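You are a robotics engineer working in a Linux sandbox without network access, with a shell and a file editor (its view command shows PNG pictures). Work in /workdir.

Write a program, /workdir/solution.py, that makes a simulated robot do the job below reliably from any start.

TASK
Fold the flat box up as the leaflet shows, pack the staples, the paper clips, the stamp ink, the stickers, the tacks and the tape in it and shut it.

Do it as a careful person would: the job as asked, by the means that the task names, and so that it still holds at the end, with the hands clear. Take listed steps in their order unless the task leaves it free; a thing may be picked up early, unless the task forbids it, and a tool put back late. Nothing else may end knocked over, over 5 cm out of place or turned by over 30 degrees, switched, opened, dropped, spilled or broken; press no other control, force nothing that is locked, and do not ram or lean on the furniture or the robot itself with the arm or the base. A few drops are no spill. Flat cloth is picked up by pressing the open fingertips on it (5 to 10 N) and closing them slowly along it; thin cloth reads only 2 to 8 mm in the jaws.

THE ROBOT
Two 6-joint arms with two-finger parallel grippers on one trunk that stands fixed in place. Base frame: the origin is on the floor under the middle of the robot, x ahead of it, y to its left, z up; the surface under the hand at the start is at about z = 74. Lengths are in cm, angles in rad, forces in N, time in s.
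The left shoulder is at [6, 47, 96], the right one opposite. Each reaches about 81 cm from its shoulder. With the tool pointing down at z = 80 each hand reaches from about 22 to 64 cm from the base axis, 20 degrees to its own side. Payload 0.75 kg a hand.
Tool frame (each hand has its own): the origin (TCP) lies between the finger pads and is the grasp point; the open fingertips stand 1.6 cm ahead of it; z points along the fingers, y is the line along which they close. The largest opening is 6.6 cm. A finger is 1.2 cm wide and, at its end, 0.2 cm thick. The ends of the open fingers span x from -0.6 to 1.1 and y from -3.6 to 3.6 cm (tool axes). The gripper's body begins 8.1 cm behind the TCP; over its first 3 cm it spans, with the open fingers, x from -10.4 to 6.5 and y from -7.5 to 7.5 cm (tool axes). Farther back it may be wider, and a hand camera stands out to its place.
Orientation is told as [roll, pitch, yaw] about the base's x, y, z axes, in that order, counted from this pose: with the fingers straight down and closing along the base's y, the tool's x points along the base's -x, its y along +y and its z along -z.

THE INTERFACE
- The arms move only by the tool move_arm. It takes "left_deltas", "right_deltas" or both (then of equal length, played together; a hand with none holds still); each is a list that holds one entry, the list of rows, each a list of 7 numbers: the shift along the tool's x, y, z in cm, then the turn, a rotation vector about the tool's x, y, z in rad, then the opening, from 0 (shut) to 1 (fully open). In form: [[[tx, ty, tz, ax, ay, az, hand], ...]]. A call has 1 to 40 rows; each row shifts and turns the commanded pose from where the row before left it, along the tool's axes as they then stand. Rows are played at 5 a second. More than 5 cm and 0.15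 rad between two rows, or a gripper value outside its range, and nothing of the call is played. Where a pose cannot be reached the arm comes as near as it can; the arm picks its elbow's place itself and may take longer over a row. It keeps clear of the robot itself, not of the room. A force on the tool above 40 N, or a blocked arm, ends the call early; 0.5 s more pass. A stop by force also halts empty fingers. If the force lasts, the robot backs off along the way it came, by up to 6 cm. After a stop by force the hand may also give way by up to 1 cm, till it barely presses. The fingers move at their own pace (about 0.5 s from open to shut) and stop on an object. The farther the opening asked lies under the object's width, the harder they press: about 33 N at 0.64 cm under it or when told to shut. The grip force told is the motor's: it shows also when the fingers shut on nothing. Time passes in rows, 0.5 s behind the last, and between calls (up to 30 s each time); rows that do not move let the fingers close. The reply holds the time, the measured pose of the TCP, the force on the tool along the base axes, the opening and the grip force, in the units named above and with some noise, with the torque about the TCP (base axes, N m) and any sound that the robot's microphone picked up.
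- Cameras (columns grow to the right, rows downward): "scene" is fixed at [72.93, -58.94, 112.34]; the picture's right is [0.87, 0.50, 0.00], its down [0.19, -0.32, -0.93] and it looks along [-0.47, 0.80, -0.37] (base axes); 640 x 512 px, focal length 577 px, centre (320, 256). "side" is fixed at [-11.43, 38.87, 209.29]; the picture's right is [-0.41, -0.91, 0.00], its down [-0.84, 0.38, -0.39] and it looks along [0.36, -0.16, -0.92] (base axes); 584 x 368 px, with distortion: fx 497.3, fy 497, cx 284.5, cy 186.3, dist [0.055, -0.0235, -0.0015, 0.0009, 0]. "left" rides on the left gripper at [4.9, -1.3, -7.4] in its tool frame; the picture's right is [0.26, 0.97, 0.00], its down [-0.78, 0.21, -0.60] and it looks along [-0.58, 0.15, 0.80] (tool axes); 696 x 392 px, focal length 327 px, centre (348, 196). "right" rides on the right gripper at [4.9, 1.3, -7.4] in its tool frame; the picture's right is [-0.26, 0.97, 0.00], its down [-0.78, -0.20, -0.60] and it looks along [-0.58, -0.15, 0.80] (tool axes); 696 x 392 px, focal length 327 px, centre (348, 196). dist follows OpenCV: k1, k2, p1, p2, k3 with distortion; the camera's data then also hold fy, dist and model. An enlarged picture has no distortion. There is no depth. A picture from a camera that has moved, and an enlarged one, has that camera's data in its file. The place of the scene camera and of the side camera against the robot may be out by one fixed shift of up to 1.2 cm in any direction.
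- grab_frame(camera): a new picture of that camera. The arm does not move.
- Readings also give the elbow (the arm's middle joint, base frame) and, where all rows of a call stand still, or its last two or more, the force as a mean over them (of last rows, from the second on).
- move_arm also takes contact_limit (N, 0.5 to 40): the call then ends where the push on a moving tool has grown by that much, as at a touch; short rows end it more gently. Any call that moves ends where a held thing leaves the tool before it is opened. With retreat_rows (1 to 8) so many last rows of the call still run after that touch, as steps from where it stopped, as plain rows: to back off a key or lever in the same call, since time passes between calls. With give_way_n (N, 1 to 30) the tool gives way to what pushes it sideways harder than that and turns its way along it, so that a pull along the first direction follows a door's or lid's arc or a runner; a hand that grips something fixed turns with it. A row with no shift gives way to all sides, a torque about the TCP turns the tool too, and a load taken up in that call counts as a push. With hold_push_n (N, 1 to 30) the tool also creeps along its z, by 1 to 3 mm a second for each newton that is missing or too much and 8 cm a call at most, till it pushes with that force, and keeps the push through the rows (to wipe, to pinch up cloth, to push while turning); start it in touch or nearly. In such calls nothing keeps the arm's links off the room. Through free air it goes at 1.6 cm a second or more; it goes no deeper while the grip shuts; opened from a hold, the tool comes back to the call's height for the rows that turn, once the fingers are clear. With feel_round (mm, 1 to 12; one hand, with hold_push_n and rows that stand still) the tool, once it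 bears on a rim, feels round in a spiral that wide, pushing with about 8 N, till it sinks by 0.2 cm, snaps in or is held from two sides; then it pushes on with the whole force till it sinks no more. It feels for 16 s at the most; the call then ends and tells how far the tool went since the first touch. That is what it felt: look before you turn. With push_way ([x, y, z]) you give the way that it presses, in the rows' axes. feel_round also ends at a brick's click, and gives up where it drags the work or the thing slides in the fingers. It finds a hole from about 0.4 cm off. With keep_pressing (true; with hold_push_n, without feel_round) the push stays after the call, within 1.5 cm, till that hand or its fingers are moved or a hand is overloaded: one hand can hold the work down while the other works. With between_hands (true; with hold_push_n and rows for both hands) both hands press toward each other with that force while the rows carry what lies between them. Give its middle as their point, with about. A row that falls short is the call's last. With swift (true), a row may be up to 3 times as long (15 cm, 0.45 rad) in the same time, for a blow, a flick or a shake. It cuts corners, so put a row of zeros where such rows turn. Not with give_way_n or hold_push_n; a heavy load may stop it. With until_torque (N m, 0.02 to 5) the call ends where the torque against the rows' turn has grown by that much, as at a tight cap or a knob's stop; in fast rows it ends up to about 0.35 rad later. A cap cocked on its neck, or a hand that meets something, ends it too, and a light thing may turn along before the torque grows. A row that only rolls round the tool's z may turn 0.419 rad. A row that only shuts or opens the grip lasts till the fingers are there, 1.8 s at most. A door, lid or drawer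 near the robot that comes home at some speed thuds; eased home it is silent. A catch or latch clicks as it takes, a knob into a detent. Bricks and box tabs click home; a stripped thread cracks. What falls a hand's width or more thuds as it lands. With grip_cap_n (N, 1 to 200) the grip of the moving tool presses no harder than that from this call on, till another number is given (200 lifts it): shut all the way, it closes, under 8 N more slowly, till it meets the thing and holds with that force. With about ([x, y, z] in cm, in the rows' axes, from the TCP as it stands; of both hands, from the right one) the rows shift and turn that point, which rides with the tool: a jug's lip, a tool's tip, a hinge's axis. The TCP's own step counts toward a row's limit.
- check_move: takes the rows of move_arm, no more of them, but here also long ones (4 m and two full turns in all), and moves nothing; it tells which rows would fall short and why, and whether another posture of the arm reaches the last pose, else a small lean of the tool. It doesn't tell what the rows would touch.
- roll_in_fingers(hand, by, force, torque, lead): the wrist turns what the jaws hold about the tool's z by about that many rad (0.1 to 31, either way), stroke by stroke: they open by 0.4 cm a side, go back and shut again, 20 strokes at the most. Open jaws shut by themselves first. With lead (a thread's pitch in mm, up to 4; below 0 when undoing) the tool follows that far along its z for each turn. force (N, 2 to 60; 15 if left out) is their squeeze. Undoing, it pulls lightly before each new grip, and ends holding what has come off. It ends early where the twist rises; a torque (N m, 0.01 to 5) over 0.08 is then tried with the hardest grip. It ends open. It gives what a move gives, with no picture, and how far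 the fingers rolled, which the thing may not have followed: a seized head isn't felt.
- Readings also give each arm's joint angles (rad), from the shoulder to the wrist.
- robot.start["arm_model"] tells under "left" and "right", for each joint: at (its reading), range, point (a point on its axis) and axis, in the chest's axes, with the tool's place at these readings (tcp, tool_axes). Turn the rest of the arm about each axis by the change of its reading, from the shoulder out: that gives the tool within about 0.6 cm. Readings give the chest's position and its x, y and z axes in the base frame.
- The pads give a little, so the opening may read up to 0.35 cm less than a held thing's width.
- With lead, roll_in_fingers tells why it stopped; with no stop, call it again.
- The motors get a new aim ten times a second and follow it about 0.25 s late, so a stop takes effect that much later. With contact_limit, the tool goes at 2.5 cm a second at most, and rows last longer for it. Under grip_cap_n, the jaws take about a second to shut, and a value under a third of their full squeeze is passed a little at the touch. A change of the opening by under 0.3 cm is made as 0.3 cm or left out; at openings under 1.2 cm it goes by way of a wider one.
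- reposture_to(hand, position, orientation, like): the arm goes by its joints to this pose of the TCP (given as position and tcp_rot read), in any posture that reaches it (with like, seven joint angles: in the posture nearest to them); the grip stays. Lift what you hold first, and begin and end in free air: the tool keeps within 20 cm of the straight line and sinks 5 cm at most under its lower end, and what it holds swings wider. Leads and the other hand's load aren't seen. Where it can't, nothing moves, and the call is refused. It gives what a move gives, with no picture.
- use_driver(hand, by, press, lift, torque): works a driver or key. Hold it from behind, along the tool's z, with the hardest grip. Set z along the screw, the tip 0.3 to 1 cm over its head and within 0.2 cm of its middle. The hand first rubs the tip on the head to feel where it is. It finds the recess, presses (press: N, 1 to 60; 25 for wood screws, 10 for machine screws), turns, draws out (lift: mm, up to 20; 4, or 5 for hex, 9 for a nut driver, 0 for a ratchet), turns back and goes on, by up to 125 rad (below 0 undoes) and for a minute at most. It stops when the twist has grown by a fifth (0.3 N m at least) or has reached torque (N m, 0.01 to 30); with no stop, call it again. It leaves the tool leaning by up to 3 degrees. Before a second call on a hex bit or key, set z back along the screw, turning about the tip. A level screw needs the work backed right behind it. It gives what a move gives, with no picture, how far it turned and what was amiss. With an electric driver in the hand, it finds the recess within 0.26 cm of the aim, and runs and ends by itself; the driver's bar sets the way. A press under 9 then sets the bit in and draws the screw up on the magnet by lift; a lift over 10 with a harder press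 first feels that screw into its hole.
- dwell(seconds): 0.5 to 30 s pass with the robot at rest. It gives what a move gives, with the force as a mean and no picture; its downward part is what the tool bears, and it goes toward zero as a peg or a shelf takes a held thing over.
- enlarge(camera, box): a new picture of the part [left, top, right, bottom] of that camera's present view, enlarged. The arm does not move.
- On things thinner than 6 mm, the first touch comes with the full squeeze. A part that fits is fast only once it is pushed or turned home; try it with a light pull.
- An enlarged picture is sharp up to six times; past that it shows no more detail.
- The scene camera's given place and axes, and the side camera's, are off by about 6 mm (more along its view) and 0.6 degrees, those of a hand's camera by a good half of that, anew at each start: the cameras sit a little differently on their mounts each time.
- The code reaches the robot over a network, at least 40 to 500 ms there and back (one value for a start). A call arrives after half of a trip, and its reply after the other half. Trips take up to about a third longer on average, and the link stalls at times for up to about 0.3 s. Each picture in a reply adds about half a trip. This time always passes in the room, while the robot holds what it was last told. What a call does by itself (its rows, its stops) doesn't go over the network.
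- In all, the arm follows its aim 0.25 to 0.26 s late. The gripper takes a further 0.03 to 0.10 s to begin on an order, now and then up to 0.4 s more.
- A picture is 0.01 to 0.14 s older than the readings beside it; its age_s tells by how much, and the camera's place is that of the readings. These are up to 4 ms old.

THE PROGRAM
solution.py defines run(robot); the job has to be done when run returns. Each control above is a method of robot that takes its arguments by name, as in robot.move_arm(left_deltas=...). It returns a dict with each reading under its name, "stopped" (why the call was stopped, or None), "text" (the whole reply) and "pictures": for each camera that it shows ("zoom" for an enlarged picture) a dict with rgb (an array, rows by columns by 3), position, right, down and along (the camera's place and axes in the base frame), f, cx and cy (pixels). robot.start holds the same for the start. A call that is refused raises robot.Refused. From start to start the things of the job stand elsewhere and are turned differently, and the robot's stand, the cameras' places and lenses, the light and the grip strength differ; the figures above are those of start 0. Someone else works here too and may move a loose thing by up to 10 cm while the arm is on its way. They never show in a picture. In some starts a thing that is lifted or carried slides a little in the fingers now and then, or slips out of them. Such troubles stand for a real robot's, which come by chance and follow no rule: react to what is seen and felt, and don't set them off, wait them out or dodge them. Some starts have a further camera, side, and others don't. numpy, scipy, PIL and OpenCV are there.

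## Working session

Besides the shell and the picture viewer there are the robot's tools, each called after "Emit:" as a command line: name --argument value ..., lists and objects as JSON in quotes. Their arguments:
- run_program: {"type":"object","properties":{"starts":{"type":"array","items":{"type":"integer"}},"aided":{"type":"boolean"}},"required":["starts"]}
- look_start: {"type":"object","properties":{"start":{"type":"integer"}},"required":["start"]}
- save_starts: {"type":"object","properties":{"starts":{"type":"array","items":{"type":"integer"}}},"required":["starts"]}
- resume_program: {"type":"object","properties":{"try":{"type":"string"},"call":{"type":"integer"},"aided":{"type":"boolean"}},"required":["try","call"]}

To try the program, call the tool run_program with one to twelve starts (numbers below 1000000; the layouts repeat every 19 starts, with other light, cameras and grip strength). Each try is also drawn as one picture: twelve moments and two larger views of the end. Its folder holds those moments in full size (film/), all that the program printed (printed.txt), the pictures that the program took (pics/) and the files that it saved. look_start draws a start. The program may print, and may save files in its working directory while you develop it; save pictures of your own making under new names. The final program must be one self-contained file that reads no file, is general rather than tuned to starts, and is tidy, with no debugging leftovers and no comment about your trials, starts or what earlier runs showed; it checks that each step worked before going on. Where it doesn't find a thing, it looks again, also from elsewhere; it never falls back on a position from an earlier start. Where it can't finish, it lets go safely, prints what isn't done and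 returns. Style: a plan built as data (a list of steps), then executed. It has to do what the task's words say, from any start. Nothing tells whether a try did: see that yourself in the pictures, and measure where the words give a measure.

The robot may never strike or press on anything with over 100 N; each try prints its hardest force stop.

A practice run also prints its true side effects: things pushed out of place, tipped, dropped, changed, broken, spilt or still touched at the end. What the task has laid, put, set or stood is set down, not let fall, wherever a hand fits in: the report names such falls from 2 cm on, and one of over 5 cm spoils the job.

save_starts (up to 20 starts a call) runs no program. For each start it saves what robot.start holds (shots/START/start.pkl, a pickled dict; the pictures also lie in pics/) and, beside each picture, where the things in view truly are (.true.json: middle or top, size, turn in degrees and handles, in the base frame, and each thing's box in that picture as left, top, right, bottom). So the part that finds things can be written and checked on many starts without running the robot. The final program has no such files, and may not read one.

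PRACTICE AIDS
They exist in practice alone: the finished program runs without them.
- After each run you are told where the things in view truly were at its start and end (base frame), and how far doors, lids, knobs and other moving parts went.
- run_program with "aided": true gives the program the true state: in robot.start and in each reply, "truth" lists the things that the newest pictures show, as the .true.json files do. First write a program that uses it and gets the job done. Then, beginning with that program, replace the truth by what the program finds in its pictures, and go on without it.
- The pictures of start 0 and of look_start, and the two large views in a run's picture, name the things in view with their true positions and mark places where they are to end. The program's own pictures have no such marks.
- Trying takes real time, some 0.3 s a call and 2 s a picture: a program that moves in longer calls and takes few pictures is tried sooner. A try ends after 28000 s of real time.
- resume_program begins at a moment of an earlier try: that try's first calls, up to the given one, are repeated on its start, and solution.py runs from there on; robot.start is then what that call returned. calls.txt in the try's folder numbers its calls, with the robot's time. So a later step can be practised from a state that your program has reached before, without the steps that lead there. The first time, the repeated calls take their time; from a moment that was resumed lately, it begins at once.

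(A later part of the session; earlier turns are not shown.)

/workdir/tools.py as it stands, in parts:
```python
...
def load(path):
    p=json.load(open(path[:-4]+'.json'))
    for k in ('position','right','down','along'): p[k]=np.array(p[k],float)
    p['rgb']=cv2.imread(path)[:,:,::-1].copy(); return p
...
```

```bash
cd /workdir; cat src/40_blank.py src/60_folding.py dev.py exp.py tools.py model.py
```

```text
# ---------------------------------------------------------------- the box

# The box's own axes: x across it (to its right side), y from the front wall to the lid, z up,
# from the middle of its underside. Each panel: its parent, a point and the way of its crease, its outline.
CARD = 0.3


def mirrored(half):
    return half + [(-x, y) for x, y in half[::-1]]


PANELS = {
    "base": (None, None, None, mirrored([(10.15, -8.65), (10.15, 8.65)])),
    "front wall": ("base", (0, -8.65), (-1, 0), mirrored([(10.3, -14.05), (10.3, -8.65)])),
    "wall top": ("front wall", (0, -14.05), (-1, 0), mirrored([(9.9, -14.65), (9.9, -14.05)])),
    "inner wall": ("wall top", (0, -14.65), (-1, 0),
                   mirrored([(3.8, -19.8), (4.0, -20.1), (7.2, -20.1), (7.4, -19.8), (9.6, -19.8), (9.9, -14.65)])),
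    "back wall": ("base", (0, 8.65), (1, 0), mirrored([(10.2, 8.65), (10.2, 14.05)])),
    "lid": ("back wall", (0, 14.05), (1, 0), mirrored([(9.8, 14.05), (9.8, 30.45)])),
    "lid flap": ("lid", (0, 30.45), (1, 0), mirrored([(9.25, 30.45), (8.1, 34.95)])),
}
SIDE = [(10.15, -8.4), (15.5, -8.4), (15.5, 8.4), (10.15, 8.4)]
EAR = [(10.45, 8.4), (15.3, 8.4), (15.3, 12.4), (14.35, 14.36), (10.45, 14.36)]
WING = [(9.8, 14.7), (10.6, 14.9), (11.6, 15.5), (12.5, 16.5), (13.5, 18), (14.25, 19.65), (14.25, 28), (9.8, 29.75)]
for hand, s in HANDED.items():
    PANELS[f"{hand} side"] = ("base", (s * 10.15, 0), (0, -s), [(s * x, y) for x, y in SIDE][::s])
    PANELS[f"{hand} lid wing"] = ("lid", (s * 9.7, 0), (0, -s), [(s * x, y) for x, y in WING][::s])
    for end, t in (("front", -1), ("back", 1)):
        PANELS[f"{hand} {end} ear"] = (f"{hand} side", (0, t * 8.25), (t, 0), [(s * x, t * y) for x, y in EAR][::s * t])


def blank_outline(step=0.6):
    """Points along the flat blank's rim, and their outward normals."""
    shapes = [np.array(panel[3], np.float32) for panel in PANELS.values()]
    points, normals = [], []
    for shape in shapes:
        for a, b in zip(shape, np.roll(shape, -1, 0)):
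            length = np.linalg.norm(b - a)
            count = int(length / step) if length > 0.8 else 0
            normal = np.array([b[1] - a[1], a[0] - b[0]]) / length
            for share in (np.arange(count) + 0.5) / max(count, 1):
                point = a + share * (b - a)
                if all(cv2.pointPolygonTest(other, tuple(map(float, point + normal * out)), False) < 0
                       for other in shapes for out in (0.15, 0.5, 0.8)):
                    points.append([*point, CARD])
                    normals.append([*normal, 0])
    return np.array(points), np.array(normals)


RIM, RIM_NORMALS = blank_outline()


class Box:
    """Where the box stands and how far each crease is bent."""

    def __init__(self, x, y, z, yaw):
        self.origin, self.yaw = np.array([x, y, z], float), yaw
        self.bend = dict.fromkeys(list(PANELS)[1:], 0.0)

    @property
    def axes(self):
        return rot(Z, self.yaw)

    def at(self, *point):
        return self.origin + np.squeeze(np.array(point, float)) @ self.axes.T

    def place(self, pose):
        """A pose in the box's axes, told in the robot's."""
        return (self.at(pose[0]), self.axes @ pose[1], *pose[2:])


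def rim_matches(view, points, normals, camera, reach):
    """Where the card ends in a picture near each given rim point: which were found, pixels, pixel normals."""
    pixels = view.project(points, camera)
    way = view.project(points + 0.1 * normals, camera) - pixels
    way /= np.linalg.norm(way, axis=1)[:, None] + 1e-9
    steps = np.arange(-reach - 4, reach + 4.01, 0.5)
    line = pixels[:, None] + steps[:, None] * way[:, None]
    warmth, light = view.sample(view.warmth, line), view.sample(view.light, line)
    drop = np.nan_to_num((warmth[:, 4:-12] - warmth[:, 12:-4]) * (np.minimum(light[:, :-16], light[:, 16:]) > 0.42))
    best, rows = drop.argmax(1), np.arange(len(points))
    near = best[:, None] + 7 + np.arange(-4, 5)
    weight = np.clip(np.nan_to_num(warmth[:, :-2] - warmth[:, 2:])[rows[:, None], near], 0, None) ** 2 + 1e-12
    along = (steps[near + 1] * weight).sum(1) / weight.sum(1)
    found = (drop[rows, best] > 0.06) & ((points - camera[0]) @ camera[1][:, 2] > 3)
    return found, pixels + along[:, None] * way, way


def lock_on_blank(view, box):
    """Matches the blank's rim in a hand camera's picture whose place is known only roughly."""
    points, normals = box.at(RIM), RIM_NORMALS @ box.axes.T
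    change = np.zeros(6)

    def camera(x):
        return view.point + x[:3], spin(x[3:]) @ view.axes

    for reach in (45, 30, 20, 12, 6, 4):
        found, pixels, way = rim_matches(view, points, normals, camera(change), reach)

        def misfit(x):
            gaps = ((view.project(points[found], camera(x)) - pixels[found]) * way[found]).sum(1)
            return np.r_[gaps, x[:3] * 0.5, x[3:] * 5]

        change = least_squares(misfit, change, loss="cauchy", f_scale=max(0.5, reach / 6)).x
    good = np.flatnonzero(found)[np.abs(misfit(change)[:-6]) < 0.8]
    return RIM[good], pixels[good], way[good]


def calibrate(arm, box, matches, box_is_known):
    """Finds the arm's joint offsets and camera mount, and the blank's place, from matched rims."""
    start = np.r_[arm.offset, arm.mount, box.origin, box.yaw]
    firm = 100.0 if box_is_known else 0.0
    spread = np.r_[0.02, 0.015, 0.015, 0.05, 0.05, 0.05, [0.3] * 3, [0.006] * 3]

    def misfit(x):
        blank = Box(*x[12:])
        gaps = [((view.project(blank.at(rim), arm.camera(view.joints, x[:6], x[6:12])) - pixels) * way).sum(1)
                for view, (rim, pixels, way) in matches]
        return np.r_[np.concatenate(gaps) * 0.3, x[:12] / spread, (x[12:] - start[12:]) * (firm + np.array([0.05, 0.05, 3, 0.05]))]

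    x = least_squares(misfit, start, loss="soft_l1", f_scale=1.0, x_scale=np.r_[spread, 1, 1, 1, 1]).x
    arm.goal = arm.goal + x[:6] - arm.offset
    arm.offset, arm.mount, box.origin, box.yaw = x[:6], x[6:12], x[12:15], x[15]
    return np.median(np.abs(misfit(x)[:-16])) / 0.3


# ---------------------------------------------------------------- folding flaps

def rest_after(angle):
    """Where a crease springs back to after it has been bent so far."""
    return max(0.0, 0.6 * (angle - 14))


def cos(degrees):
    return np.cos(np.radians(degrees))


def sin(degrees):
    return np.sin(np.radians(degrees))


class Flap:
    """A flap that rises from a panel lying on the table, and one place along its crease to work at."""

    def __init__(self, box, crease, out, width, ledge=0.9):
        self.box, self.width, self.ledge = box, width, ledge
        self.hinge, self.out = np.array([*crease, CARD / 2]), np.array([*out, 0.0])
        self.sense, self.clear = 1, 10

    def point(self, out, height):
        return np.r_[(self.hinge + out * self.out)[:2], height]

    def edge(self, angle, short=0.0):
        """How far out and how high the flap's free edge is at an angle."""
        return (self.width - short) * np.array([cos(angle), sin(angle)]) + [0, CARD / 2]

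    def hand(self, place, lean, across=0.0, opening=None):
        """The pose with the fingers' end at (out, height), leaning over the parent panel; across > 0 means the inner finger."""
        axes = rot(np.cross(self.out, Z), lean) @ frame(-Z, -self.sense * self.out)
        pose = self.box.place(by_tip(self.point(*place), axes, self.sense * across))
        return pose if opening is None else (*pose, opening)

    def finger(self, arm, which):
        """How far out the inner (1) or the outer (-1) finger's end is."""
        point, axes = arm.pose()
        end = point + axes @ [TIP_X, which * self.sense * arm.reading("opening") / 2, TIP_Z]
        return (end - self.box.at(self.hinge)) @ (self.box.axes @ self.out)

    def choose_sense(self, arm, lean):
        def effort(sense):
            self.sense = sense
            return arm.effort([self.hand((self.width / 2, 12), 0), self.hand((self.width / 2, 0), -5), self.hand((-3, 1.5), lean)])

        self.sense = min((1, -1), key=effort)


def lever_up(arm, flap, angle, enough, lean=48):
    """One finger holds the parent panel down while the other levers the flap up by its edge, stroke by stroke, until the
    jaws have shut to less than enough. Tells where the inner finger then is, or None."""
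    wide = min(flap.width + flap.ledge, SPAN)
    near = far = flap.edge(angle)[0]

    def outer(out, z, tilt):
        return flap.hand((out, z), tilt, -wide / 2, wide)

    flap.choose_sense(arm, lean)
    arm.begin([outer(far + 1.2, 1.0, -7)], wide, flap.box.origin[2] + flap.clear)
    for stroke in range(7):
        arm.move(outer(far + 0.9, 1.2, -7), outer(far + 0.8, 0.5, -7))
        if not stroke:
            arm.settle()
        arm.push = (-Z * 6, -flap.sense * wide / 2)
        arm.move(outer(far + 0.8, 0, -7), outer(near - 0.3 - 0.016 * angle, 0, -7), step=0.4)
        edge = flap.finger(arm, -1) - 0.2
        arm.push = (-Z * 30, flap.sense * wide / 5)
        arm.move(outer(edge, 0, -3.0), turn=0.03)
        say('press', arm, flap.box)
        gap = arm.reading("opening") - 0.3
        inner, drift = edge - (wide + gap) / 2 - 0.1, 1.3 if angle < 15 else 0.6
        rows = arm.rows(*arm.track([(*outer(edge - 0.03, 0, -3.0)[:2], 0)], 5, 1))
        arm.push = (-Z * 30, flap.sense * gap / 2)
        shares = np.linspace(0, 1, int((lean + 3) / 8.4) + 2)[1:]
        rows += arm.rows(*arm.track([flap.hand((inner - drift * s, CARD), s * (lean + 3) - 3, (gap - 0.6 * s) / 2) for s in shares], 5, 1))
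        arm.rig.play({arm: rows}, grip_cap_n=14)
        say('tilt', arm, flap.box)
        gap, inner = arm.reading("opening"), flap.finger(arm, 1)
        held = gap > 0.1 and arm.reading("grip_force") > 4 or 0.5 < gap and angle > 28
        if held and gap < enough:
            return inner
        arm.push = Arm.push
        if held:
            angle = max(angle, rest_after(angle + lean))
            eased = min(gap + 1.0, SPAN)
            arm.move(flap.hand((inner, CARD), lean, gap / 2), flap.hand((inner, CARD + 0.2), lean, eased / 2, eased), step=0.5, grip_cap_n=200)
            near, far = inner + flap.edge(angle + 4)[0], inner + 1.4 + flap.edge(angle - 4)[0]
        else:
            arm.move(flap.hand((inner + 1, 3.2), lean, 0, gap), grip_cap_n=200)
            near, far = edge - drift - 1.5, edge + 0.2
        arm.move(outer(far + 0.9, 2.0 + 0.1 * wide * lean / 10, lean / 2), outer(far + 0.9, 2.0, -7), turn=0.147)
        say('back', arm, flap.box)
    arm.rise(flap.box.origin[2] + flap.clear)
    return None


def fold_up(arm, flap, angle=0.0, lean=52):
    """Levers a flap up until the jaws get it by its faces, and bends it over; tells whether that worked."""
    inner = lever_up(arm, flap, angle, flap.width - 1.6)
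    if inner is None:
        return False
    arm.push = (-Z * 12, 0.0)
    arm.move(flap.hand((inner, CARD), lean - 4, min(arm.reading("opening"), 1.0) / 2), flap.hand((inner, CARD), lean, CARD / 2), step=0.5)
    say('clamp', arm, flap.box)
    held = 0.1 < arm.reading("opening") < 0.8
    arm.push = Arm.push
    arm.move(flap.hand((inner, CARD + 0.2), lean / 2, CARD / 2), flap.hand((0, CARD + 0.4), -5, CARD / 2), step=1.0)
    arm.move(flap.hand((0.7, 1.2), -5, 0, 4.5), grip_cap_n=200)
    arm.move(flap.hand((0.7, flap.clear), 0))
    return held


def fold_flat(arm, flap, angle, to=172, hold=0):
    """One finger holds the parent panel down while the other folds a raised flap right over and lets it come back."""
    reach, height = flap.edge(angle)
    beside = reach + CARD / 2 - 0.13 * height
    inner = np.array([beside - SPAN, CARD])

    def between(a):
        way = flap.edge(a, 1.5) + CARD / 2 * np.array([sin(a), -cos(a)]) - inner
        gap = min(np.linalg.norm(way), SPAN)
        return flap.hand(inner, np.degrees(np.arctan2(way[1], way[0])), gap / 2, gap)

    flap.choose_sense(arm, 40)
    start = flap.hand((reach + 1.0, height), 0, -SPAN / 2)
    arm.begin([start], SPAN, flap.box.origin[2] + flap.clear)
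    arm.move(start, flap.hand((reach + 0.9, 1.5), -2, -SPAN / 2), flap.hand((beside, 0.7), -2, -SPAN / 2), step=1.5)
    arm.settle()
    arm.push = (-Z * 26, flap.sense * SPAN / 2)
    arm.move(flap.hand(inner, 3, SPAN / 2), step=0.3)
    say('press', arm, flap.box)
    arc = [flap.hand(inner, 25, SPAN / 2, SPAN), *[between(a) for a in np.linspace(110, to, 6)]]
    arm.push = (-Z * 26, flap.sense * 2.0)
    arm.move(*arc, turn=0.12, step=0.6)
    say('over', arm, flap.box)
    if hold:
        arm.rig.last = arm.rig.robot.dwell(seconds=hold)
        say('held', arm, flap.box)
    arm.push = (-Z * 14, flap.sense * 2.0)
    arm.move(*arc[-2::-1], flap.hand(inner, 3, SPAN / 2, SPAN), turn=0.147, step=1.0)
    say('back', arm, flap.box)
    arm.push = Arm.push
    arm.move(flap.hand(inner + [0, 1.2], 0, SPAN / 2), flap.hand(inner + [1.5, 2.5], 0, SPAN / 2))
    arm.rise(flap.box.origin[2] + flap.clear)


def turn_ear(arm, box, s, t, begin=0, to=156):
    """Pinches an ear of a raised side (s: left -1, right 1; t: front -1, back 1) and turns it in."""
    tilt = rot(Y, s * (90 - min(box.bend[f"{'left' if s < 0 else 'right'} side"], 86)))

    def pose(angle, sense, height=3.55):
        point = [s * 10.15, 0, CARD / 2] + tilt @ [-s * 4.3 * sin(angle), t * (8.25 + 4.3 * cos(angle)), height]
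        return box.place(by_tip(point, tilt @ rot(Z, s * t * angle) @ frame(-Z, sense * X)))

    sense = min((1, -1), key=lambda k: arm.effort([pose(a, k) for a in np.linspace(begin, to, 5)]))
    path = [pose(a, sense, 3.3) for a in np.linspace(begin, to, 12)[1:]]
    start = pose(begin, sense)
    arm.begin([start, *path], 4.5, box.origin[2] + 10)
    arm.move(start)
    arm.grip(0)
    held = arm.reading("opening") > 0.1
    if held:
        arm.move(*path, turn=0.147)
        say('ear', arm, box)
        arm.move(*[pose(a, sense) for a in np.linspace(to, rest_after(to), 7)[1:]], turn=0.147)
    arm.grip(3.0)
    arm.rise(box.origin[2] + 10)
    return held


def slide_box(arm, box, x, y, yaw):
    """Pinches a raised side and slides the box to a new place."""
    def pose(share, s, sense):
        there = Box(*(box.origin + share * (np.array([x, y, box.origin[2]]) - box.origin)), box.yaw + share * (yaw - box.yaw))
        return there.place(by_tip((s * 10.2, 0, 3.4), frame(-Z, sense * X)))

    way = min(((s, sense) for s in (1, -1) for sense in (1, -1)), key=lambda k: arm.effort([pose(0, *k), pose(1, *k)]))
    arm.begin([pose(0, *way), pose(1, *way)], 4.5, box.origin[2] + 10)
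    arm.move(pose(0, *way))
    arm.grip(0)
    held = arm.reading("opening") > 0.1
    if held:
        arm.move(*[pose(share, *way) for share in (0.25, 0.5, 0.75, 1)], step=1.5, turn=0.06)
        box.origin[:2], box.yaw = (x, y), yaw
    arm.grip(3.0)
    arm.rise(box.origin[2] + 10)
    return held


def front_stroke(arm, box, angle, lean=48, to=97):
    """One finger holds the floor down while the other levers the front wall up by its knuckle."""
    flap = Flap(box, (0, -8.65), (0, -1), 6.15)
    knuckle = 6.0 * cos(angle) + 0.15 - 0.2 * 6.0 * sin(angle)

    def outer(out, z, tilt):
        return flap.hand((out, z), tilt, -SPAN / 2, SPAN)

    flap.choose_sense(arm, lean)
    over = max(0.0, 5.15 * cos(angle + box.bend["wall top"] + box.bend["inner wall"]))
    tilt = -7 - 4 * over
    arm.begin([outer(knuckle + over + 1.0, 1.0, tilt)], SPAN, box.origin[2] + 11)
    arm.move(outer(knuckle + over + 1.0, 1.2, tilt), outer(knuckle + 0.8, 0.5, tilt))
    arm.settle()
    arm.push = (-Z * 6, -flap.sense * SPAN / 2)
    arm.move(outer(knuckle + 0.8, 0, tilt), outer(knuckle - 0.3, 0, tilt), step=0.4)
    say('drag', arm, box)
    edge = flap.finger(arm, -1) - 0.2
    arm.push = (-Z * 30, flap.sense * SPAN / 5)
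    arm.move(outer(edge + 0.07 * 6 * sin(angle), 0, -3.0), turn=0.07)
    say('press', arm, box)
    gap = arm.reading("opening") - 0.3
    inner = flap.finger(arm, 1) + 0.05
    ledge = SPAN - knuckle - 0.07 * 6 * sin(angle)
    least = (ledge + 6.15 * cos(to)) * cos(lean) + (6.15 * sin(to) - 0.15) * sin(lean) - 0.25
    drift = 1.3 if angle < 15 else 0.6
    rows = arm.rows(*arm.track([(*forward(arm.side, arm.goal), least)], 5, 1))
    arm.push = (-Z * 30, flap.sense * gap / 2)
    shares = np.linspace(0, 1, int((lean + 3) / 8.4) + 2)[1:]
    rows += arm.rows(*arm.track([flap.hand((inner - drift * s, CARD), s * (lean + 3) - 3, (gap - 0.6 * s) / 2) for s in shares], 5, 1))
    arm.rig.play({arm: rows}, grip_cap_n=14)
    say(f'tilt {ledge:.2f} {least:.2f}', arm, box)
    inner = flap.finger(arm, 1)
    gap, inner = arm.reading("opening"), flap.finger(arm, 1)
    arm.push = (-Z * 14, flap.sense * SPAN / 2)
    back = [(lean * (1 - s), gap + (SPAN - gap) * s) for s in np.linspace(0, 1, 8)[1:]]
    arm.move(*[flap.hand((inner, CARD), tilt + 2, wide / 2, wide) for tilt, wide in back], turn=0.147, grip_cap_n=200)
    say('back', arm, box)
    arm.push = Arm.push
    arm.rise(box.origin[2] + 11)
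    return gap < least + 0.3


def roll_front(arm, box, angle, bend):
    """A fingertip draws the inner wall over the ears and down; then the jaws press the wall together."""
    flap = Flap(box, (0, -8.65), (0, -1), 6.15)
    gap = 5.6

    def spot(wall, way, radius=4.1):
        return np.array([6.0 * cos(wall) + radius * cos(way) + 0.15 * sin(way), 0.15 + 6.0 * sin(wall) + radius * sin(way) - 0.15 * cos(way)])

    def inner(place, wide=gap):
        return flap.hand(place, 0, wide / 2, wide)

    first = spot(angle, angle + bend)
    flap.choose_sense(arm, 0)
    arm.begin([inner(first)], gap, box.origin[2] + 11)
    arm.move(inner(first + [0, 0.8]))
    arm.settle()
    say('over', arm, box)
    for wall, way, drag in ((angle + 7, angle + bend + 15, 0.5), (68, 86 + bend, 0.9), (80, 100 + bend, 1.1), (90, 118 + bend, 1.2), (90, 212, 1.0)):
        arm.move(inner(spot(wall, way) - [drag, 0]), step=0.6)
        say('roll', arm, box)
# ---- dev helpers
import pickle, time
np.set_printoptions(precision=2,suppress=True,linewidth=220)
def log(*a):
    with open('log.txt','a') as f: print(*a,file=f)
TRUTH={}; LAST={}
SHORT={'front wall':'FW','wall top':'WT','inner wall':'IW','back wall':'BW','lid':'LID','lid flap':'FLAP','left side':'LS','right side':'RS','left front ear':'LFE','right front ear':'RFE','left back ear':'LBE','right back ear':'RBE','left lid wing':'LW','right lid wing':'RW'}
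def truth(r):
    for t in r.get('truth') or []: TRUTH[t['name']]=t
    return {t['name']:t for t in r.get('truth') or []}
def true_box(r):
    truth(r); t=TRUTH['flat box']; yaw=t['yaw']
    ps=[(t2['pivot'],PANELS[n[9:]][1]) for n,t2 in truth(r).items() if n[9:] in ('front wall','back wall','left side','right side') ]
    if ps and abs(t['tilt'])<2:
        ys=[]
        for P,p in ps:
            d=np.array(P[:2])-t['centre'][:2]; ys.append((np.degrees(np.arctan2(d[1],d[0])-np.arctan2(p[1],p[0]))-yaw+180)%360-180)
        yaw+=np.clip(np.mean(ys),-0.5,0.5)
    b=Box(t['centre'][0],t['centre'][1],74.0,yaw)
    for n,t2 in TRUTH.items():
        if 'now' in t2: b.bend[n[9:]]=t2['now']
    return b
def say(tag,arm,box=None):
    r=arm.rig.last; T=truth(r); p,R=arm.pose(); tip=p+R@[TIP_X,0,TIP_Z]
    if box is not None: tip=box.axes.T@(tip-box.origin)
    b=T.get('flat box'); extra=[l for l in r['text'].split('\n') if not l.startswith(('t:','left_','right_','chest','stops so far','left joints','right joints'))]
    D=arm.rig.robot; n=''
    if isinstance(D,Dev): D.mark(); n=f'#{D.n} '
    log(f"{n}{tag} t={r['t']:.0f} {arm.side[0]} tip={tip} miss={np.round(arm.miss(),1)} F={np.round(arm.reading('contact_force')).astype(int)} o={arm.reading('opening'):.2f}/{arm.reading('grip_force'):.0f}",
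        b and f"box={b['centre'][0]},{b['centre'][1]},{b['yaw']:.0f},{b['tilt']:.0f}",' '.join(f"{SHORT[n[9:]]}={t['now']:.0f}" for n,t in T.items() if 'now' in t and abs(t['now']-LAST.get(n,0))>0.9),*['>>'+e[:150] for e in extra])
    for n,t in T.items():
        if 'now' in t and abs(t['now']-LAST.get(n,0))>0.9: LAST[n]=t['now']
def zoom(rig,cam,P,half):
    v=TRUTH.get(cam) or rig.picture(cam); u=v.project(np.array(P,float)); H,W=v.rgb.shape[:2]
    w=half*v.focal[0]/((np.array(P)-v.point)@v.axes[:,2]); h=w*H/W
    u=np.clip(u,[w,h],[W-w,H-h])
    return rig.robot.enlarge(camera=cam,box=[int(max(0,u[0]-w)),int(max(0,u[1]-h)),int(min(W,u[0]+w)),int(min(H,u[1]+h))])['pictures']['zoom']['rgb']
def save_state(rig,name='state.pkl',**more):
    pickle.dump(dict(arms={a.side:{k:v for k,v in a.__dict__.items() if k!='rig'} for a in (rig.left,rig.right)},cam=rig.hand_camera,**more),open(name,'wb'))
def load_state(robot,path):
    S=pickle.load(open('/workdir/runs/'+path,'rb'))
    rig=Rig.__new__(Rig); rig.robot,rig.last,rig.hand_camera=robot,robot.start,S['cam']
    for side in ('left','right'):
        a=Arm.__new__(Arm); a.__dict__.update(S['arms'][side]); a.rig=rig; setattr(rig,side,a)
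    box=Box(0,0,0,0); box.__dict__.update(S['box'])
    return rig,box,S
import copy, glob as _glob
class Dev:
    """Counts calls and keeps the program's state after each, for resuming."""
    def __init__(s,robot,n=0): s.__dict__.update(r=robot,n=n,keep={},states={},rig=None)
    def __getattr__(s,k):
        f=getattr(s.r,k)
        if k in ('start','Refused'): return f
        def g(**a):
            s.n+=1
            r=f(**a)
            if k=='move_arm' and s.rig is not None and not r['stopped']:
                for arm in (s.rig.left,s.rig.right):
                    if arm.side+'_deltas' in a:
                        q=np.delete(np.array(r[arm.side+'_joint angles']),2)
                        with open('strain.txt','a') as fh: print(HANDED[arm.side],int(arm.adrift),*q,*nearest_posture(arm.side,*arm.aim,q),*r[arm.side+'_contact_force'],*r[arm.side+'_torque'],file=fh)
            return r
        return g
    def snap(s): pass
    def mark(s):
        rig=s.rig
        s.states[s.n]=pickle.dumps(dict(arms={a.side:{k:v for k,v in a.__dict__.items() if k!='rig'} for a in (rig.left,rig.right)},cam=rig.hand_camera,
            keep={k:(v.__dict__ if isinstance(v,Box) else v) for k,v in s.keep.items()},truth=TRUTH))
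        pickle.dump(s.states,open('states.pkl','wb'))
def resume(robot,tr,n):
    S=pickle.loads(pickle.load(open(_glob.glob(f'/workdir/runs/{tr}*/states.pkl')[0],'rb'))[n])
    D=Dev(robot,n); rig=Rig.__new__(Rig); rig.robot,rig.last,rig.hand_camera=D,robot.start,S['cam']; D.rig=rig
    for side in ('left','right'):
        a=Arm.__new__(Arm); a.__dict__.update(S['arms'][side]); a.rig=rig; setattr(rig,side,a)
    box=Box(0,0,0,0); box.__dict__.update(S['keep']['box']); D.keep=dict(S['keep'],box=box); TRUTH.update(S['truth'])
    return rig,box
def sync(rig):
    K=rig.robot.keep; tb=true_box(rig.last); box=K['box']
    box.origin=K['T'][0]+K['T'][1]@(tb.origin-K['T'][2]); box.yaw=tb.yaw+K['T'][3]; box.bend=tb.bend
def tie(rig,box):
    tb=true_box(rig.last); rig.robot.keep.update(box=box,T=(box.origin.copy(),rot(Z,box.yaw-tb.yaw),tb.origin.copy(),box.yaw-tb.yaw))
def run(robot):
    rig,box=resume(robot,'040',179); L=rig.left; robot=rig.robot; sync(rig)
    for k in range(3):
        ok=front_stroke(L,box,box.bend['front wall']); say(f'== front {ok}',L,box); sync(rig)
        if box.bend['front wall']>42: break
    else: return
    roll_front(L,box,box.bend['front wall'],box.bend['wall top']+box.bend['inner wall'])
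import json, cv2, numpy as np, glob, sys, os
sys.path.insert(0,'/workdir')
def load(path):
    p=json.load(open(path[:-4]+'.json'))
    for k in ('position','right','down','along'): p[k]=np.array(p[k],float)
    p['rgb']=cv2.imread(path)[:,:,::-1].copy(); return p
def bright(im,g=0.7):
    im=im.astype(float); im=im/np.percentile(im,99.5); return (np.clip(im,0,1)**g*255).astype('uint8')
def sheet(ims,cols,w,out='/workdir/tmp/a.png'):
    ims=[cv2.resize(i,(w,int(w*i.shape[0]/i.shape[1])),interpolation=cv2.INTER_AREA if w<i.shape[1] else cv2.INTER_CUBIC) for i in ims]
    while len(ims)%cols: ims.append(np.zeros_like(ims[-1]))
    rows=[]
    for i in range(0,len(ims),cols):
        h=max(j.shape[0] for j in ims[i:i+cols])
        rows.append(np.hstack([cv2.copyMakeBorder(j,0,h-j.shape[0],0,0,0) for j in ims[i:i+cols]]))
    cv2.imwrite(out,np.vstack(rows))
def mirror(half): return half+[(-u,v) for u,v in half[::-1]]
PANELS={
 'base':(None,None,None,mirror([(10.15,-8.65),(10.15,8.65)])),
 'front wall':('base',(0,-8.65),(-1,0),mirror([(10.3,-14.05),(10.3,-8.65)])),
 'wall top':('front wall',(0,-14.05),(-1,0),mirror([(9.9,-14.65),(9.9,-14.05)])),
 'inner wall':('wall top',(0,-14.65),(-1,0),mirror([(3.8,-19.8),(4.0,-20.1),(7.2,-20.1),(7.4,-19.8),(9.6,-19.8),(9.9,-14.65)])),
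 'back wall':('base',(0,8.65),(1,0),mirror([(10.2,8.65),(10.2,14.05)])),
 'lid':('back wall',(0,14.05),(1,0),mirror([(9.8,14.05),(9.8,30.45)])),
 'lid flap':('lid',(0,30.45),(1,0),mirror([(9.25,30.45),(8.1,34.95)])),
}
for n,s in (('left',-1),('right',1)):
    PANELS[n+' side']=('base',(s*10.15,0),(0,-s),[(s*u,v) for u,v in [(10.15,-8.4),(15.5,-8.4),(15.5,8.4),(10.15,8.4)]][::s])
    for e,t in (('front',-1),('back',1)):
        PANELS[f'{n} {e} ear']=(n+' side',(0,t*8.25),(t,0),[(s*u,t*v) for u,v in [(10.45,8.4),(15.3,8.4),(15.3,12.4),(14.35,14.36),(10.45,14.36)]][::s*t])
    PANELS[n+' lid wing']=('lid',(s*9.7,0),(0,-s),[(s*u,v) for u,v in [(9.8,14.7),(10.6,14.9),(11.6,15.5),(12.5,16.5),(13.5,18),(14.25,19.65),(14.25,28),(9.8,29.75)]][::s])
def panel_frames(ang):
    T={'base':(np.eye(3),np.zeros(3))}
    for n,(par,piv,ax,_) in PANELS.items():
        if par is None: continue
        R=rot(ax+(0,),ang.get(n,0.)); p=np.array(piv+(0.,)); Rp,tp=T[par]
        T[n]=(Rp@R,tp+Rp@(p-R@p))
    return T
```

View /workdir/start0/pics/000_scene.png

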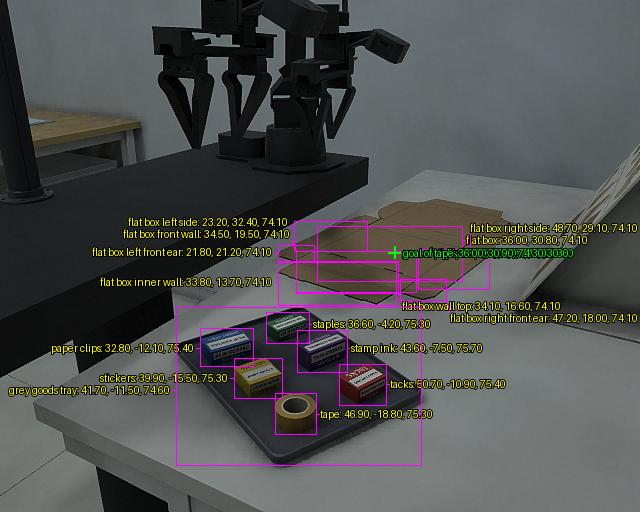

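```bash
cd /workdir; ls shots/11 shots/11/pics tmp pics; tail -60 runs/010_start11/solution.py; python3 - <<'P'
import json
t=json.load(open('/workdir/shots/11/pics/000_scene.true.json'))
t=t if isinstance(t,list) else t.get('things',t)
for x in t: print(json.dumps(x)[:420])
P
```

```text
pics:

shots/11:
pics
start.pkl

shots/11/pics:
000_left.json
000_left.png
000_left.true.json
000_right.json
000_right.png
000_right.true.json
000_scene.json
000_scene.png
000_scene.true.json
000_side.json
000_side.png
000_side.true.json

tmp:
a.png
b.png
cal11.pkl
calfit.py
fitk.py
sheet.py
sheet_left.png
sheet_right.png
sheet_scene.png
sheet_side.png


# ---- dev helpers
import pickle, time
np.set_printoptions(precision=2,suppress=True,linewidth=220)
def log(*a):
    with open('log.txt','a') as f: print(*a,file=f)
TRUTH={}
SHORT={'front wall':'FW','wall top':'WT','inner wall':'IW','back wall':'BW','lid':'LID','lid flap':'FLAP','left side':'LS','right side':'RS','left front ear':'LFE','right front ear':'RFE','left back ear':'LBE','right back ear':'RBE','left lid wing':'LW','right lid wing':'RW'}
def truth(r):
    for t in r.get('truth') or []: TRUTH[t['name']]=t
    return {t['name']:t for t in r.get('truth') or []}
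def true_box(r):
    truth(r); t=TRUTH['flat box']; yaw=t['yaw']
    ps=[(t2['pivot'],PANELS[n[9:]][1]) for n,t2 in truth(r).items() if n[9:] in ('front wall','back wall','left side','right side') ]
    if ps and abs(t['tilt'])<2:
        ys=[]
        for P,p in ps:
            d=np.array(P[:2])-t['centre'][:2]; ys.append((np.degrees(np.arctan2(d[1],d[0])-np.arctan2(p[1],p[0]))-yaw+180)%360-180)
        yaw+=np.clip(np.mean(ys),-0.5,0.5)
    b=Box(t['centre'][0],t['centre'][1],74.0,yaw)
    for n,t2 in TRUTH.items():
        if 'now' in t2: b.bend[n[9:]]=t2['now']
    return b
def say(tag,arm,box=None):
    r=arm.rig.last; T=truth(r); p,R=arm.pose(); tip=p+R@[TIP_X,0,TIP_Z]
    if box is not None: tip=box.axes.T@(tip-box.origin)
    b=T.get('flat box'); extra=[l for l in r['text'].split('\n') if not l.startswith(('t:','left_','right_','chest','left joints','right joints'))]
    log(f"{tag} t={r['t']:.0f} {arm.side[0]} tip={tip} miss={np.round(arm.miss(),1)} F={np.round(arm.reading('contact_force')).astype(int)} o={arm.reading('opening'):.2f}/{arm.reading('grip_force'):.0f}",
        b and f"box={b['centre']},{b['yaw']:.0f},{b['tilt']:.0f}",' '.join(f"{SHORT[n[9:]]}={t['now']:.0f}" for n,t in T.items() if 'now' in t and abs(t['now'])>0.5),*['>>'+e[:150] for e in extra])
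def zoom(rig,cam,P,half):
    v=View(rig.robot.start['pictures'][cam]); u=v.project(np.array(P,float)); H,W=v.rgb.shape[:2]
    w=half*v.focal[0]/((np.array(P)-v.point)@v.axes[:,2]); h=w*H/W
    u=np.clip(u,[w,h],[W-w,H-h])
    return rig.robot.enlarge(camera=cam,box=[int(max(0,u[0]-w)),int(max(0,u[1]-h)),int(min(W,u[0]+w)),int(min(H,u[1]+h))])['pictures']['zoom']['rgb']
def save_state(rig,name='state.pkl',**more):
    pickle.dump(dict(arms={a.side:{k:v for k,v in a.__dict__.items() if k!='rig'} for a in (rig.left,rig.right)},cam=rig.hand_camera,**more),open(name,'wb'))
def look_pose(arm, target, far, yaw, pitch, roll):
    place, turned = arm.rig.hand_camera[arm.side]
    axes = rot(Z,yaw)@rot(Y,pitch)@rot(X,roll)@DOWN
    ray = axes@turned@unit([0,-0.25,1])
    return target-far*ray-axes@place, axes
def run(robot):
    rig=Rig(robot); L,R=rig.left,rig.right
    box=true_box(robot.start); tb=true_box(robot.start)
    for arm,P in ((L,[32,22,100]),(R,[30,-30,100])):
        rig.last=robot.reposture_to(hand=arm.side,position=P,orientation=[0,0,0]); arm.aim=(np.array(P,float),DOWN); arm.goal=postures(arm.side,*arm.aim)[0]
    M=[]
    for (u,v,far,yaw,pitch,roll) in [(0,0,30,0,25,0),(0,-6,26,-80,20,-20),(0,-4,24,-70,5,25),(0,20,27,-10,20,-15),(0,14,28,80,15,20),(0,4,26,70,10,-25),(-6,-8,22,0,10,0),(2,5,30,10,35,20)]:
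        q=postures('left',*look_pose(L,box.at(u,v,0),far,yaw,pitch,roll))
        if not q or not within_limits(q[0],0.05): log('skip',u,v); continue
        L.swing(q[0]); say('look',L); v=L.picture(); m=lock_on_blank(v,box); M.append((v,m)); log(len(m[0]))
        e=calibrate(L,box,M,False); log(e,np.degrees(L.offset),L.mount[:3],np.degrees(L.mount[3:]),box.origin,box.yaw,'true',tb.origin,tb.yaw)
    for a in (0,):
        A=box.axes@frame(-Z,X)
        L.swing(postures('left',*by_tip(box.at(0,0,8),A))[0],0); say('a',L,box); L.settle(); say('b',L,box)
        L.move(by_tip(box.at(0,0,1.2),A),step=1); say('c',L,box); L.settle(); say('c',L,box)
        for z in (0.6,0.3,0,-0.3,-0.6): L.move(by_tip(box.at(0,0,z),A),step=0.3); say(f'z {z}',L,box)
        L.move(by_tip(box.at(0,0,6),A)); say('up',L,box)
    save_state(rig,box=box.__dict__)
{"name": "flat box", "centre": [42.7, 23.6, 74.1], "size": [20.3, 17.3, 0.3], "yaw": -3.0, "tilt": 0, "foot_top_z": [74.0, 74.3], "box": [164, 256, 334, 329]}
{"name": "staples", "centre": [33.3, -20.1, 75.3], "size": [5.0, 2.8, 1.8], "yaw": -22.0, "tilt": 0, "foot_top_z": [74.4, 76.2], "box": [471, 382, 523, 422]}
{"name": "flat box inside", "top": [42.7, 23.8, 74.3], "size": [17.6, 13.6], "yaw": -3.0}
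{"name": "paper clips", "centre": [41.3, -23.9, 75.4], "size": [5.4, 3.6, 2.0], "yaw": -29.0, "tilt": 0, "foot_top_z": [74.4, 76.4], "box": [524, 359, 584, 399]}
{"name": "stamp ink", "centre": [36.6, -13.1, 75.7], "size": [5.6, 2.6, 2.6], "yaw": -23.0, "tilt": 0, "foot_top_z": [74.4, 77.0], "box": [425, 346, 476, 387]}
{"name": "stickers", "centre": [44.6, -16.8, 75.3], "size": [4.0, 4.0, 1.8], "yaw": -27.0, "tilt": 0, "foot_top_z": [74.4, 76.2], "box": [482, 333, 529, 367]}
{"name": "tacks", "centre": [39.9, -6.0, 75.4], "size": [4.2, 3.2, 2.0], "yaw": -20.0, "tilt": 0, "foot_top_z": [74.4, 76.4], "box": [391, 325, 432, 357]}
{"name": "tape", "centre": [47.9, -9.7, 75.3], "size": [4.2, 4.0, 1.8], "yaw": -28.0, "tilt": 0, "foot_top_z": [74.4, 76.2], "box": [448, 312, 480, 338]}
{"name": "grey goods tray", "centre": [40.6, -14.9, 74.6], "size": [19.0, 25.0, 1.2], "yaw": -25.0, "tilt": 0, "foot_top_z": [74.0, 75.2], "box": [361, 305, 613, 437]}
{"name": "flat box left front ear", "centre": [29.3, 13.0, 74.1], "handles": [[30.3, 10.7, 74.1]], "moves": "turns", "axis": [-1.0, 0.05, 0.0], "pivot": [29.4, 16.0, 74.1], "now": -0.0, "shut_open": [90.0, 0.0], "box": [233, 328, 274, 346]}
{"name": "flat box inner wall", "centre": [41.8, 6.4, 74.1], "handles": [[41.7, 4.6, 74.1]], "moves": "turns", "axis": [-1.0, 0.05, 0.0], "pivot": [41.9, 9.0, 74.1], "now": -0.0, "shut_open": [90.0, 0.0], "box": [279, 290, 391, 352]}
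{"name": "flat box wall top", "centre": [41.9, 9.3, 74.1], "moves": "turns", "axis": [-1.0, 0.05, 0.0], "pivot": [42.0, 9.7, 74.1], "now": -0.0, "shut_open": [90.0, 0.0], "box": [276, 289, 363, 341]}
{"name": "flat box front wall", "centre": [42.1, 12.3, 74.1], "moves": "turns", "axis": [-1.0, 0.05, 0.0], "pivot": [42.2, 14.9, 74.1], "now": -0.0, "shut_open": [90.0, 0.0], "box": [245, 280, 363, 341]}
{"name": "flat box left side", "centre": [29.9, 24.3, 74.1], "moves": "turns", "axis": [0.05, 1.0, 0.0], "pivot": [32.6, 24.1, 74.1], "now": 0.0, "shut_open": [90.0, 0.0], "box": [151, 296, 244, 333]}
{"name": "flat box right front ear", "centre": [54.9, 11.7, 74.1], "handles": [[54.3, 9.4, 74.1]], "moves": "turns", "axis": [-1.0, 0.05, 0.0], "pivot": [55.1, 14.6, 74.1], "now": -0.0, "shut_open": [90.0, 0.0], "box": [334, 269, 378, 289]}
{"name": "flat box left back ear", "centre": [30.5, 35.5, 74.1], "handles": [[31.7, 37.7, 74.1]], "moves": "turns", "axis": [1.0, -0.05, 0.0], "pivot": [30.3, 32.6, 74.1], "now": 0.0, "shut_open": [90.0, 0.0], "box": [123, 287, 163, 303]}
```

```bash
cd /workdir; for r in 028 030 035 038 040; do echo "== $r"; awk '/^def run\(robot\)/{p=1} p' runs/${r}_start11/solution.py; done; grep '==' runs/040_start11/log.txt | cut -c1-200; python3 - <<'P'
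import json,glob
for s in range(19):
    T={}
    for f in glob.glob(f'/workdir/shots/{s}/pics/*.true.json'):
        t=json.load(open(f)); t=t if isinstance(t,list) else t.get('things',t)
        for x in t: T[x['name']]=x
    o=[s]
    for n in T:
        if n in('flat box','grey goods tray') or 'leaflet' in n or 'table' in n: x=T[n]; o.append((n[:7],x.get('centre',x.get('top')),x.get('yaw'), x['size'] if ('leaf' in n or 'table' in n) else ''))
    print(*o)
P
```

```text
== 028
def run(robot):
    rig,box=resume(robot,'020',76); L=rig.left; robot=rig.robot; sync(rig); L.adrift=False
    raise_flap(rig,box,'right side',Flap(box,(10.15,0),(1,0),5.35),False)
    raise_flap(rig,box,'inner wall',Flap(box,(0,-14.65),(0,-1),5.15,ledge=0.7),True)
    raise_flap(rig,box,'right lid wing',Flap(box,(9.7,23),(1,0),4.55),True)
    rig.picture('scene')
== 030
def run(robot):
    rig,box=resume(robot,'029',136); L=rig.left; robot=rig.robot; sync(rig); L.adrift=False
    fold_flat(L,Flap(box,(0,-14.65),(0,-1),5.15),box.bend['inner wall']+2); say('== IW',L,box); sync(rig)
    flap=Flap(box,(0,30.45),(0,1),4.5)
    ok=fold_up(L,flap); say(f'== flap {ok}',L,box); sync(rig)
    if ok: fold_flat(L,flap,box.bend['lid flap']); say('== flap',L,box); sync(rig)
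    for s,t in ((-1,-1),(1,-1),(1,1),(-1,1)):
        ok=turn_ear(L,box,s,t); say(f'== ear {ok}',L,box); sync(rig)
    rig.picture('scene')
== 035
def run(robot):
    rig,box=resume(robot,'030',172); L=rig.left; robot=rig.robot; sync(rig); L.adrift=False
    for s,n in ((1,'right side'),(-1,'left side')):
        fold_flat(L,Flap(box,(s*10.15,0),(s,0),5.35),box.bend[n],172); say('== flat',L,box); sync(rig)
== 038
def run(robot):
    rig,box=resume(robot,'035',205); L=rig.left; robot=rig.robot; sync(rig)
    for s,t in ((1,-1),(-1,-1),(1,1),(-1,1)):
        ok=turn_ear(L,box,s,t,-6); say(f'== ear {ok}',L,box); sync(rig)
    if abs(box.yaw)>10 or box.origin[0]<35:
        slide_box(L,box,38,26,0); say('== slide',L,box); sync(rig)
    for k in range(4):
        ok=front_stroke(L,box,box.bend['front wall']); say(f'== front {ok}',L,box); sync(rig)
        if box.bend['front wall']>42: break
    L.picture()
    roll_front(L,box,box.bend['front wall'],box.bend['wall top']+box.bend['inner wall'])
    zoom(rig,'scene',box.at(0,-5,3),18)
== 040
def run(robot):
    rig,box=resume(robot,'039',145); L=rig.left; robot=rig.robot; sync(rig)
    slide_box(L,box,37.5,27,0); say('== slide',L,box); sync(rig)
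    for s,t in ((1,-1),(-1,-1),(1,1),(-1,1)):
        ok=turn_ear(L,box,s,t,-4,159); say(f'== ear {ok}',L,box); sync(rig)
    for k in range(4):
        ok=front_stroke(L,box,box.bend['front wall']); say(f'== front {ok}',L,box); sync(rig)
        if box.bend['front wall']>42: break
    roll_front(L,box,box.bend['front wall'],box.bend['wall top']+box.bend['inner wall'])
#151 == slide t=339 l tip=[-9.89 -0.06  8.62] miss=[ 0.3 -0.1  0.2] F=[ 1  1 -2] o=3.00/0 box=38.0,27.7,0,0 LS=81 LFE=-2 LBE=-2 IW=70 WT=2 RS=79
#158 == ear True t=360 l tip=[ 6.56 -8.57  8.61] miss=[-0.1 -0.1  0.1] F=[ 2  0 -2] o=3.00/0 box=38.1,28.1,-1,0 RFE=81
#165 == ear True t=377 l tip=[-6.52 -8.46  8.39] miss=[-0.1  0.  -0. ] F=[0 0 0] o=3.00/0 box=38.1,28.4,0,0 LFE=82
#172 == ear True t=394 l tip=[6.65 8.57 8.65] miss=[-0.1  0.1  0.1] F=[ 0  0 -2] o=3.00/0 box=38.7,27.8,4,0 RBE=81
#179 == ear True t=412 l tip=[-6.41  8.4   8.43] miss=[ 0.  -0.1  0. ] F=[ 0  0 -1] o=3.00/0 box=38.1,27.1,0,0 LBE=80 LS=82
#188 == front True t=430 l tip=[ -0.22 -11.22   9.12] miss=[-0.2 -0.  -0.3] F=[0 1 0] o=6.59/0 box=37.1,30.6,-1,0 IW=24
#198 == front True t=446 l tip=[ -0.35 -12.02   9.41] miss=[-0.4 -0.3 -0. ] F=[ 0  1 -1] o=6.59/0 box=36.3,33.5,-1,0 IW=23
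#208 == front True t=463 l tip=[  0.08 -10.81   9.48] miss=[ 0.1 -0.1  0. ] F=[ 0  0 -2] o=6.59/0 box=36.0,37.6,-2,0 IW=22
#218 == front True t=480 l tip=[ -0.58 -12.15   9.49] miss=[-0.6 -0.3  0. ] F=[ 1  0 -1] o=6.59/0 box=35.1,40.3,-3,0 IW=22
0 ('flat bo', [36.0, 30.8, 74.1], -7.0, '') ('grey go', [41.7, -11.5, 74.6], -115.0, '')
1 ('flat bo', [38.9, 33.9, 74.1], -13.0, '') ('grey go', [42.9, -6.8, 74.6], 164.0, '')
2 ('flat bo', [42.9, 16.9, 74.1], -11.0, '') ('grey go', [44.5, -23.7, 74.6], 60.0, '')
3 ('flat bo', [31.6, 20.8, 74.1], -1.0, '') ('grey go', [41.9, -18.6, 74.6], -124.0, '')
4 ('flat bo', [30.3, 21.5, 74.1], 12.0, '') ('grey go', [38.4, -13.7, 74.6], 154.0, '')
5 ('flat bo', [37.8, 17.2, 74.1], 6.0, '') ('grey go', [42.0, -19.0, 74.6], 170.0, '')
6 ('flat bo', [36.3, 31.0, 74.1], 19.0, '') ('grey go', [46.8, -6.3, 74.6], 178.0, '')
7 ('flat bo', [26.5, 5.1, 74.1], 13.0, '')
8 ('flat bo', [33.1, 28.9, 74.1], -6.0, '') ('grey go', [39.0, -6.6, 74.6], 82.0, '')
9 ('flat bo', [31.2, 30.9, 74.1], 18.0, '') ('grey go', [41.7, -5.0, 74.6], -50.0, '')
10 ('flat bo', [38.7, 32.9, 74.1], 6.0, '') ('grey go', [45.3, -10.1, 74.6], 135.0, '')
11 ('flat bo', [42.7, 23.6, 74.1], -3.0, '') ('grey go', [40.6, -14.9, 74.6], -25.0, '')
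12 ('flat bo', [40.3, 22.2, 74.1], -16.0, '') ('grey go', [43.5, -15.1, 74.6], -100.0, '')
13 ('flat bo', [52.1, 31.9, 74.1], 21.0, '')
14 ('flat bo', [28.2, 28.9, 74.1], -18.0, '') ('flat bo', [58.7, 34.9, 87.3], -95.0, [42.0, 19.3, 26.5])
15 ('flat bo', [31.6, 28.4, 74.1], -8.0, '')
16 ('flat bo', [37.1, 32.8, 74.1], -4.0, '') ('flat bo', [65.3, 31.0, 87.3], -90.0, [42.0, 19.3, 26.5]) ('grey go', [37.7, -7.9, 74.6], 59.0, '')
17 ('flat bo', [27.4, 29.0, 74.1], -6.0, '') ('grey go', [39.6, -6.5, 74.6], 94.0, '') ('flat bo', [59.5, 31.0, 87.3], -93.0, [42.0, 19.3, 26.5])
18 ('flat bo', [47.1, 18.3, 74.1], -6.0, '') ('grey go', [61.0, -19.3, 74.6], 122.0, '')
```

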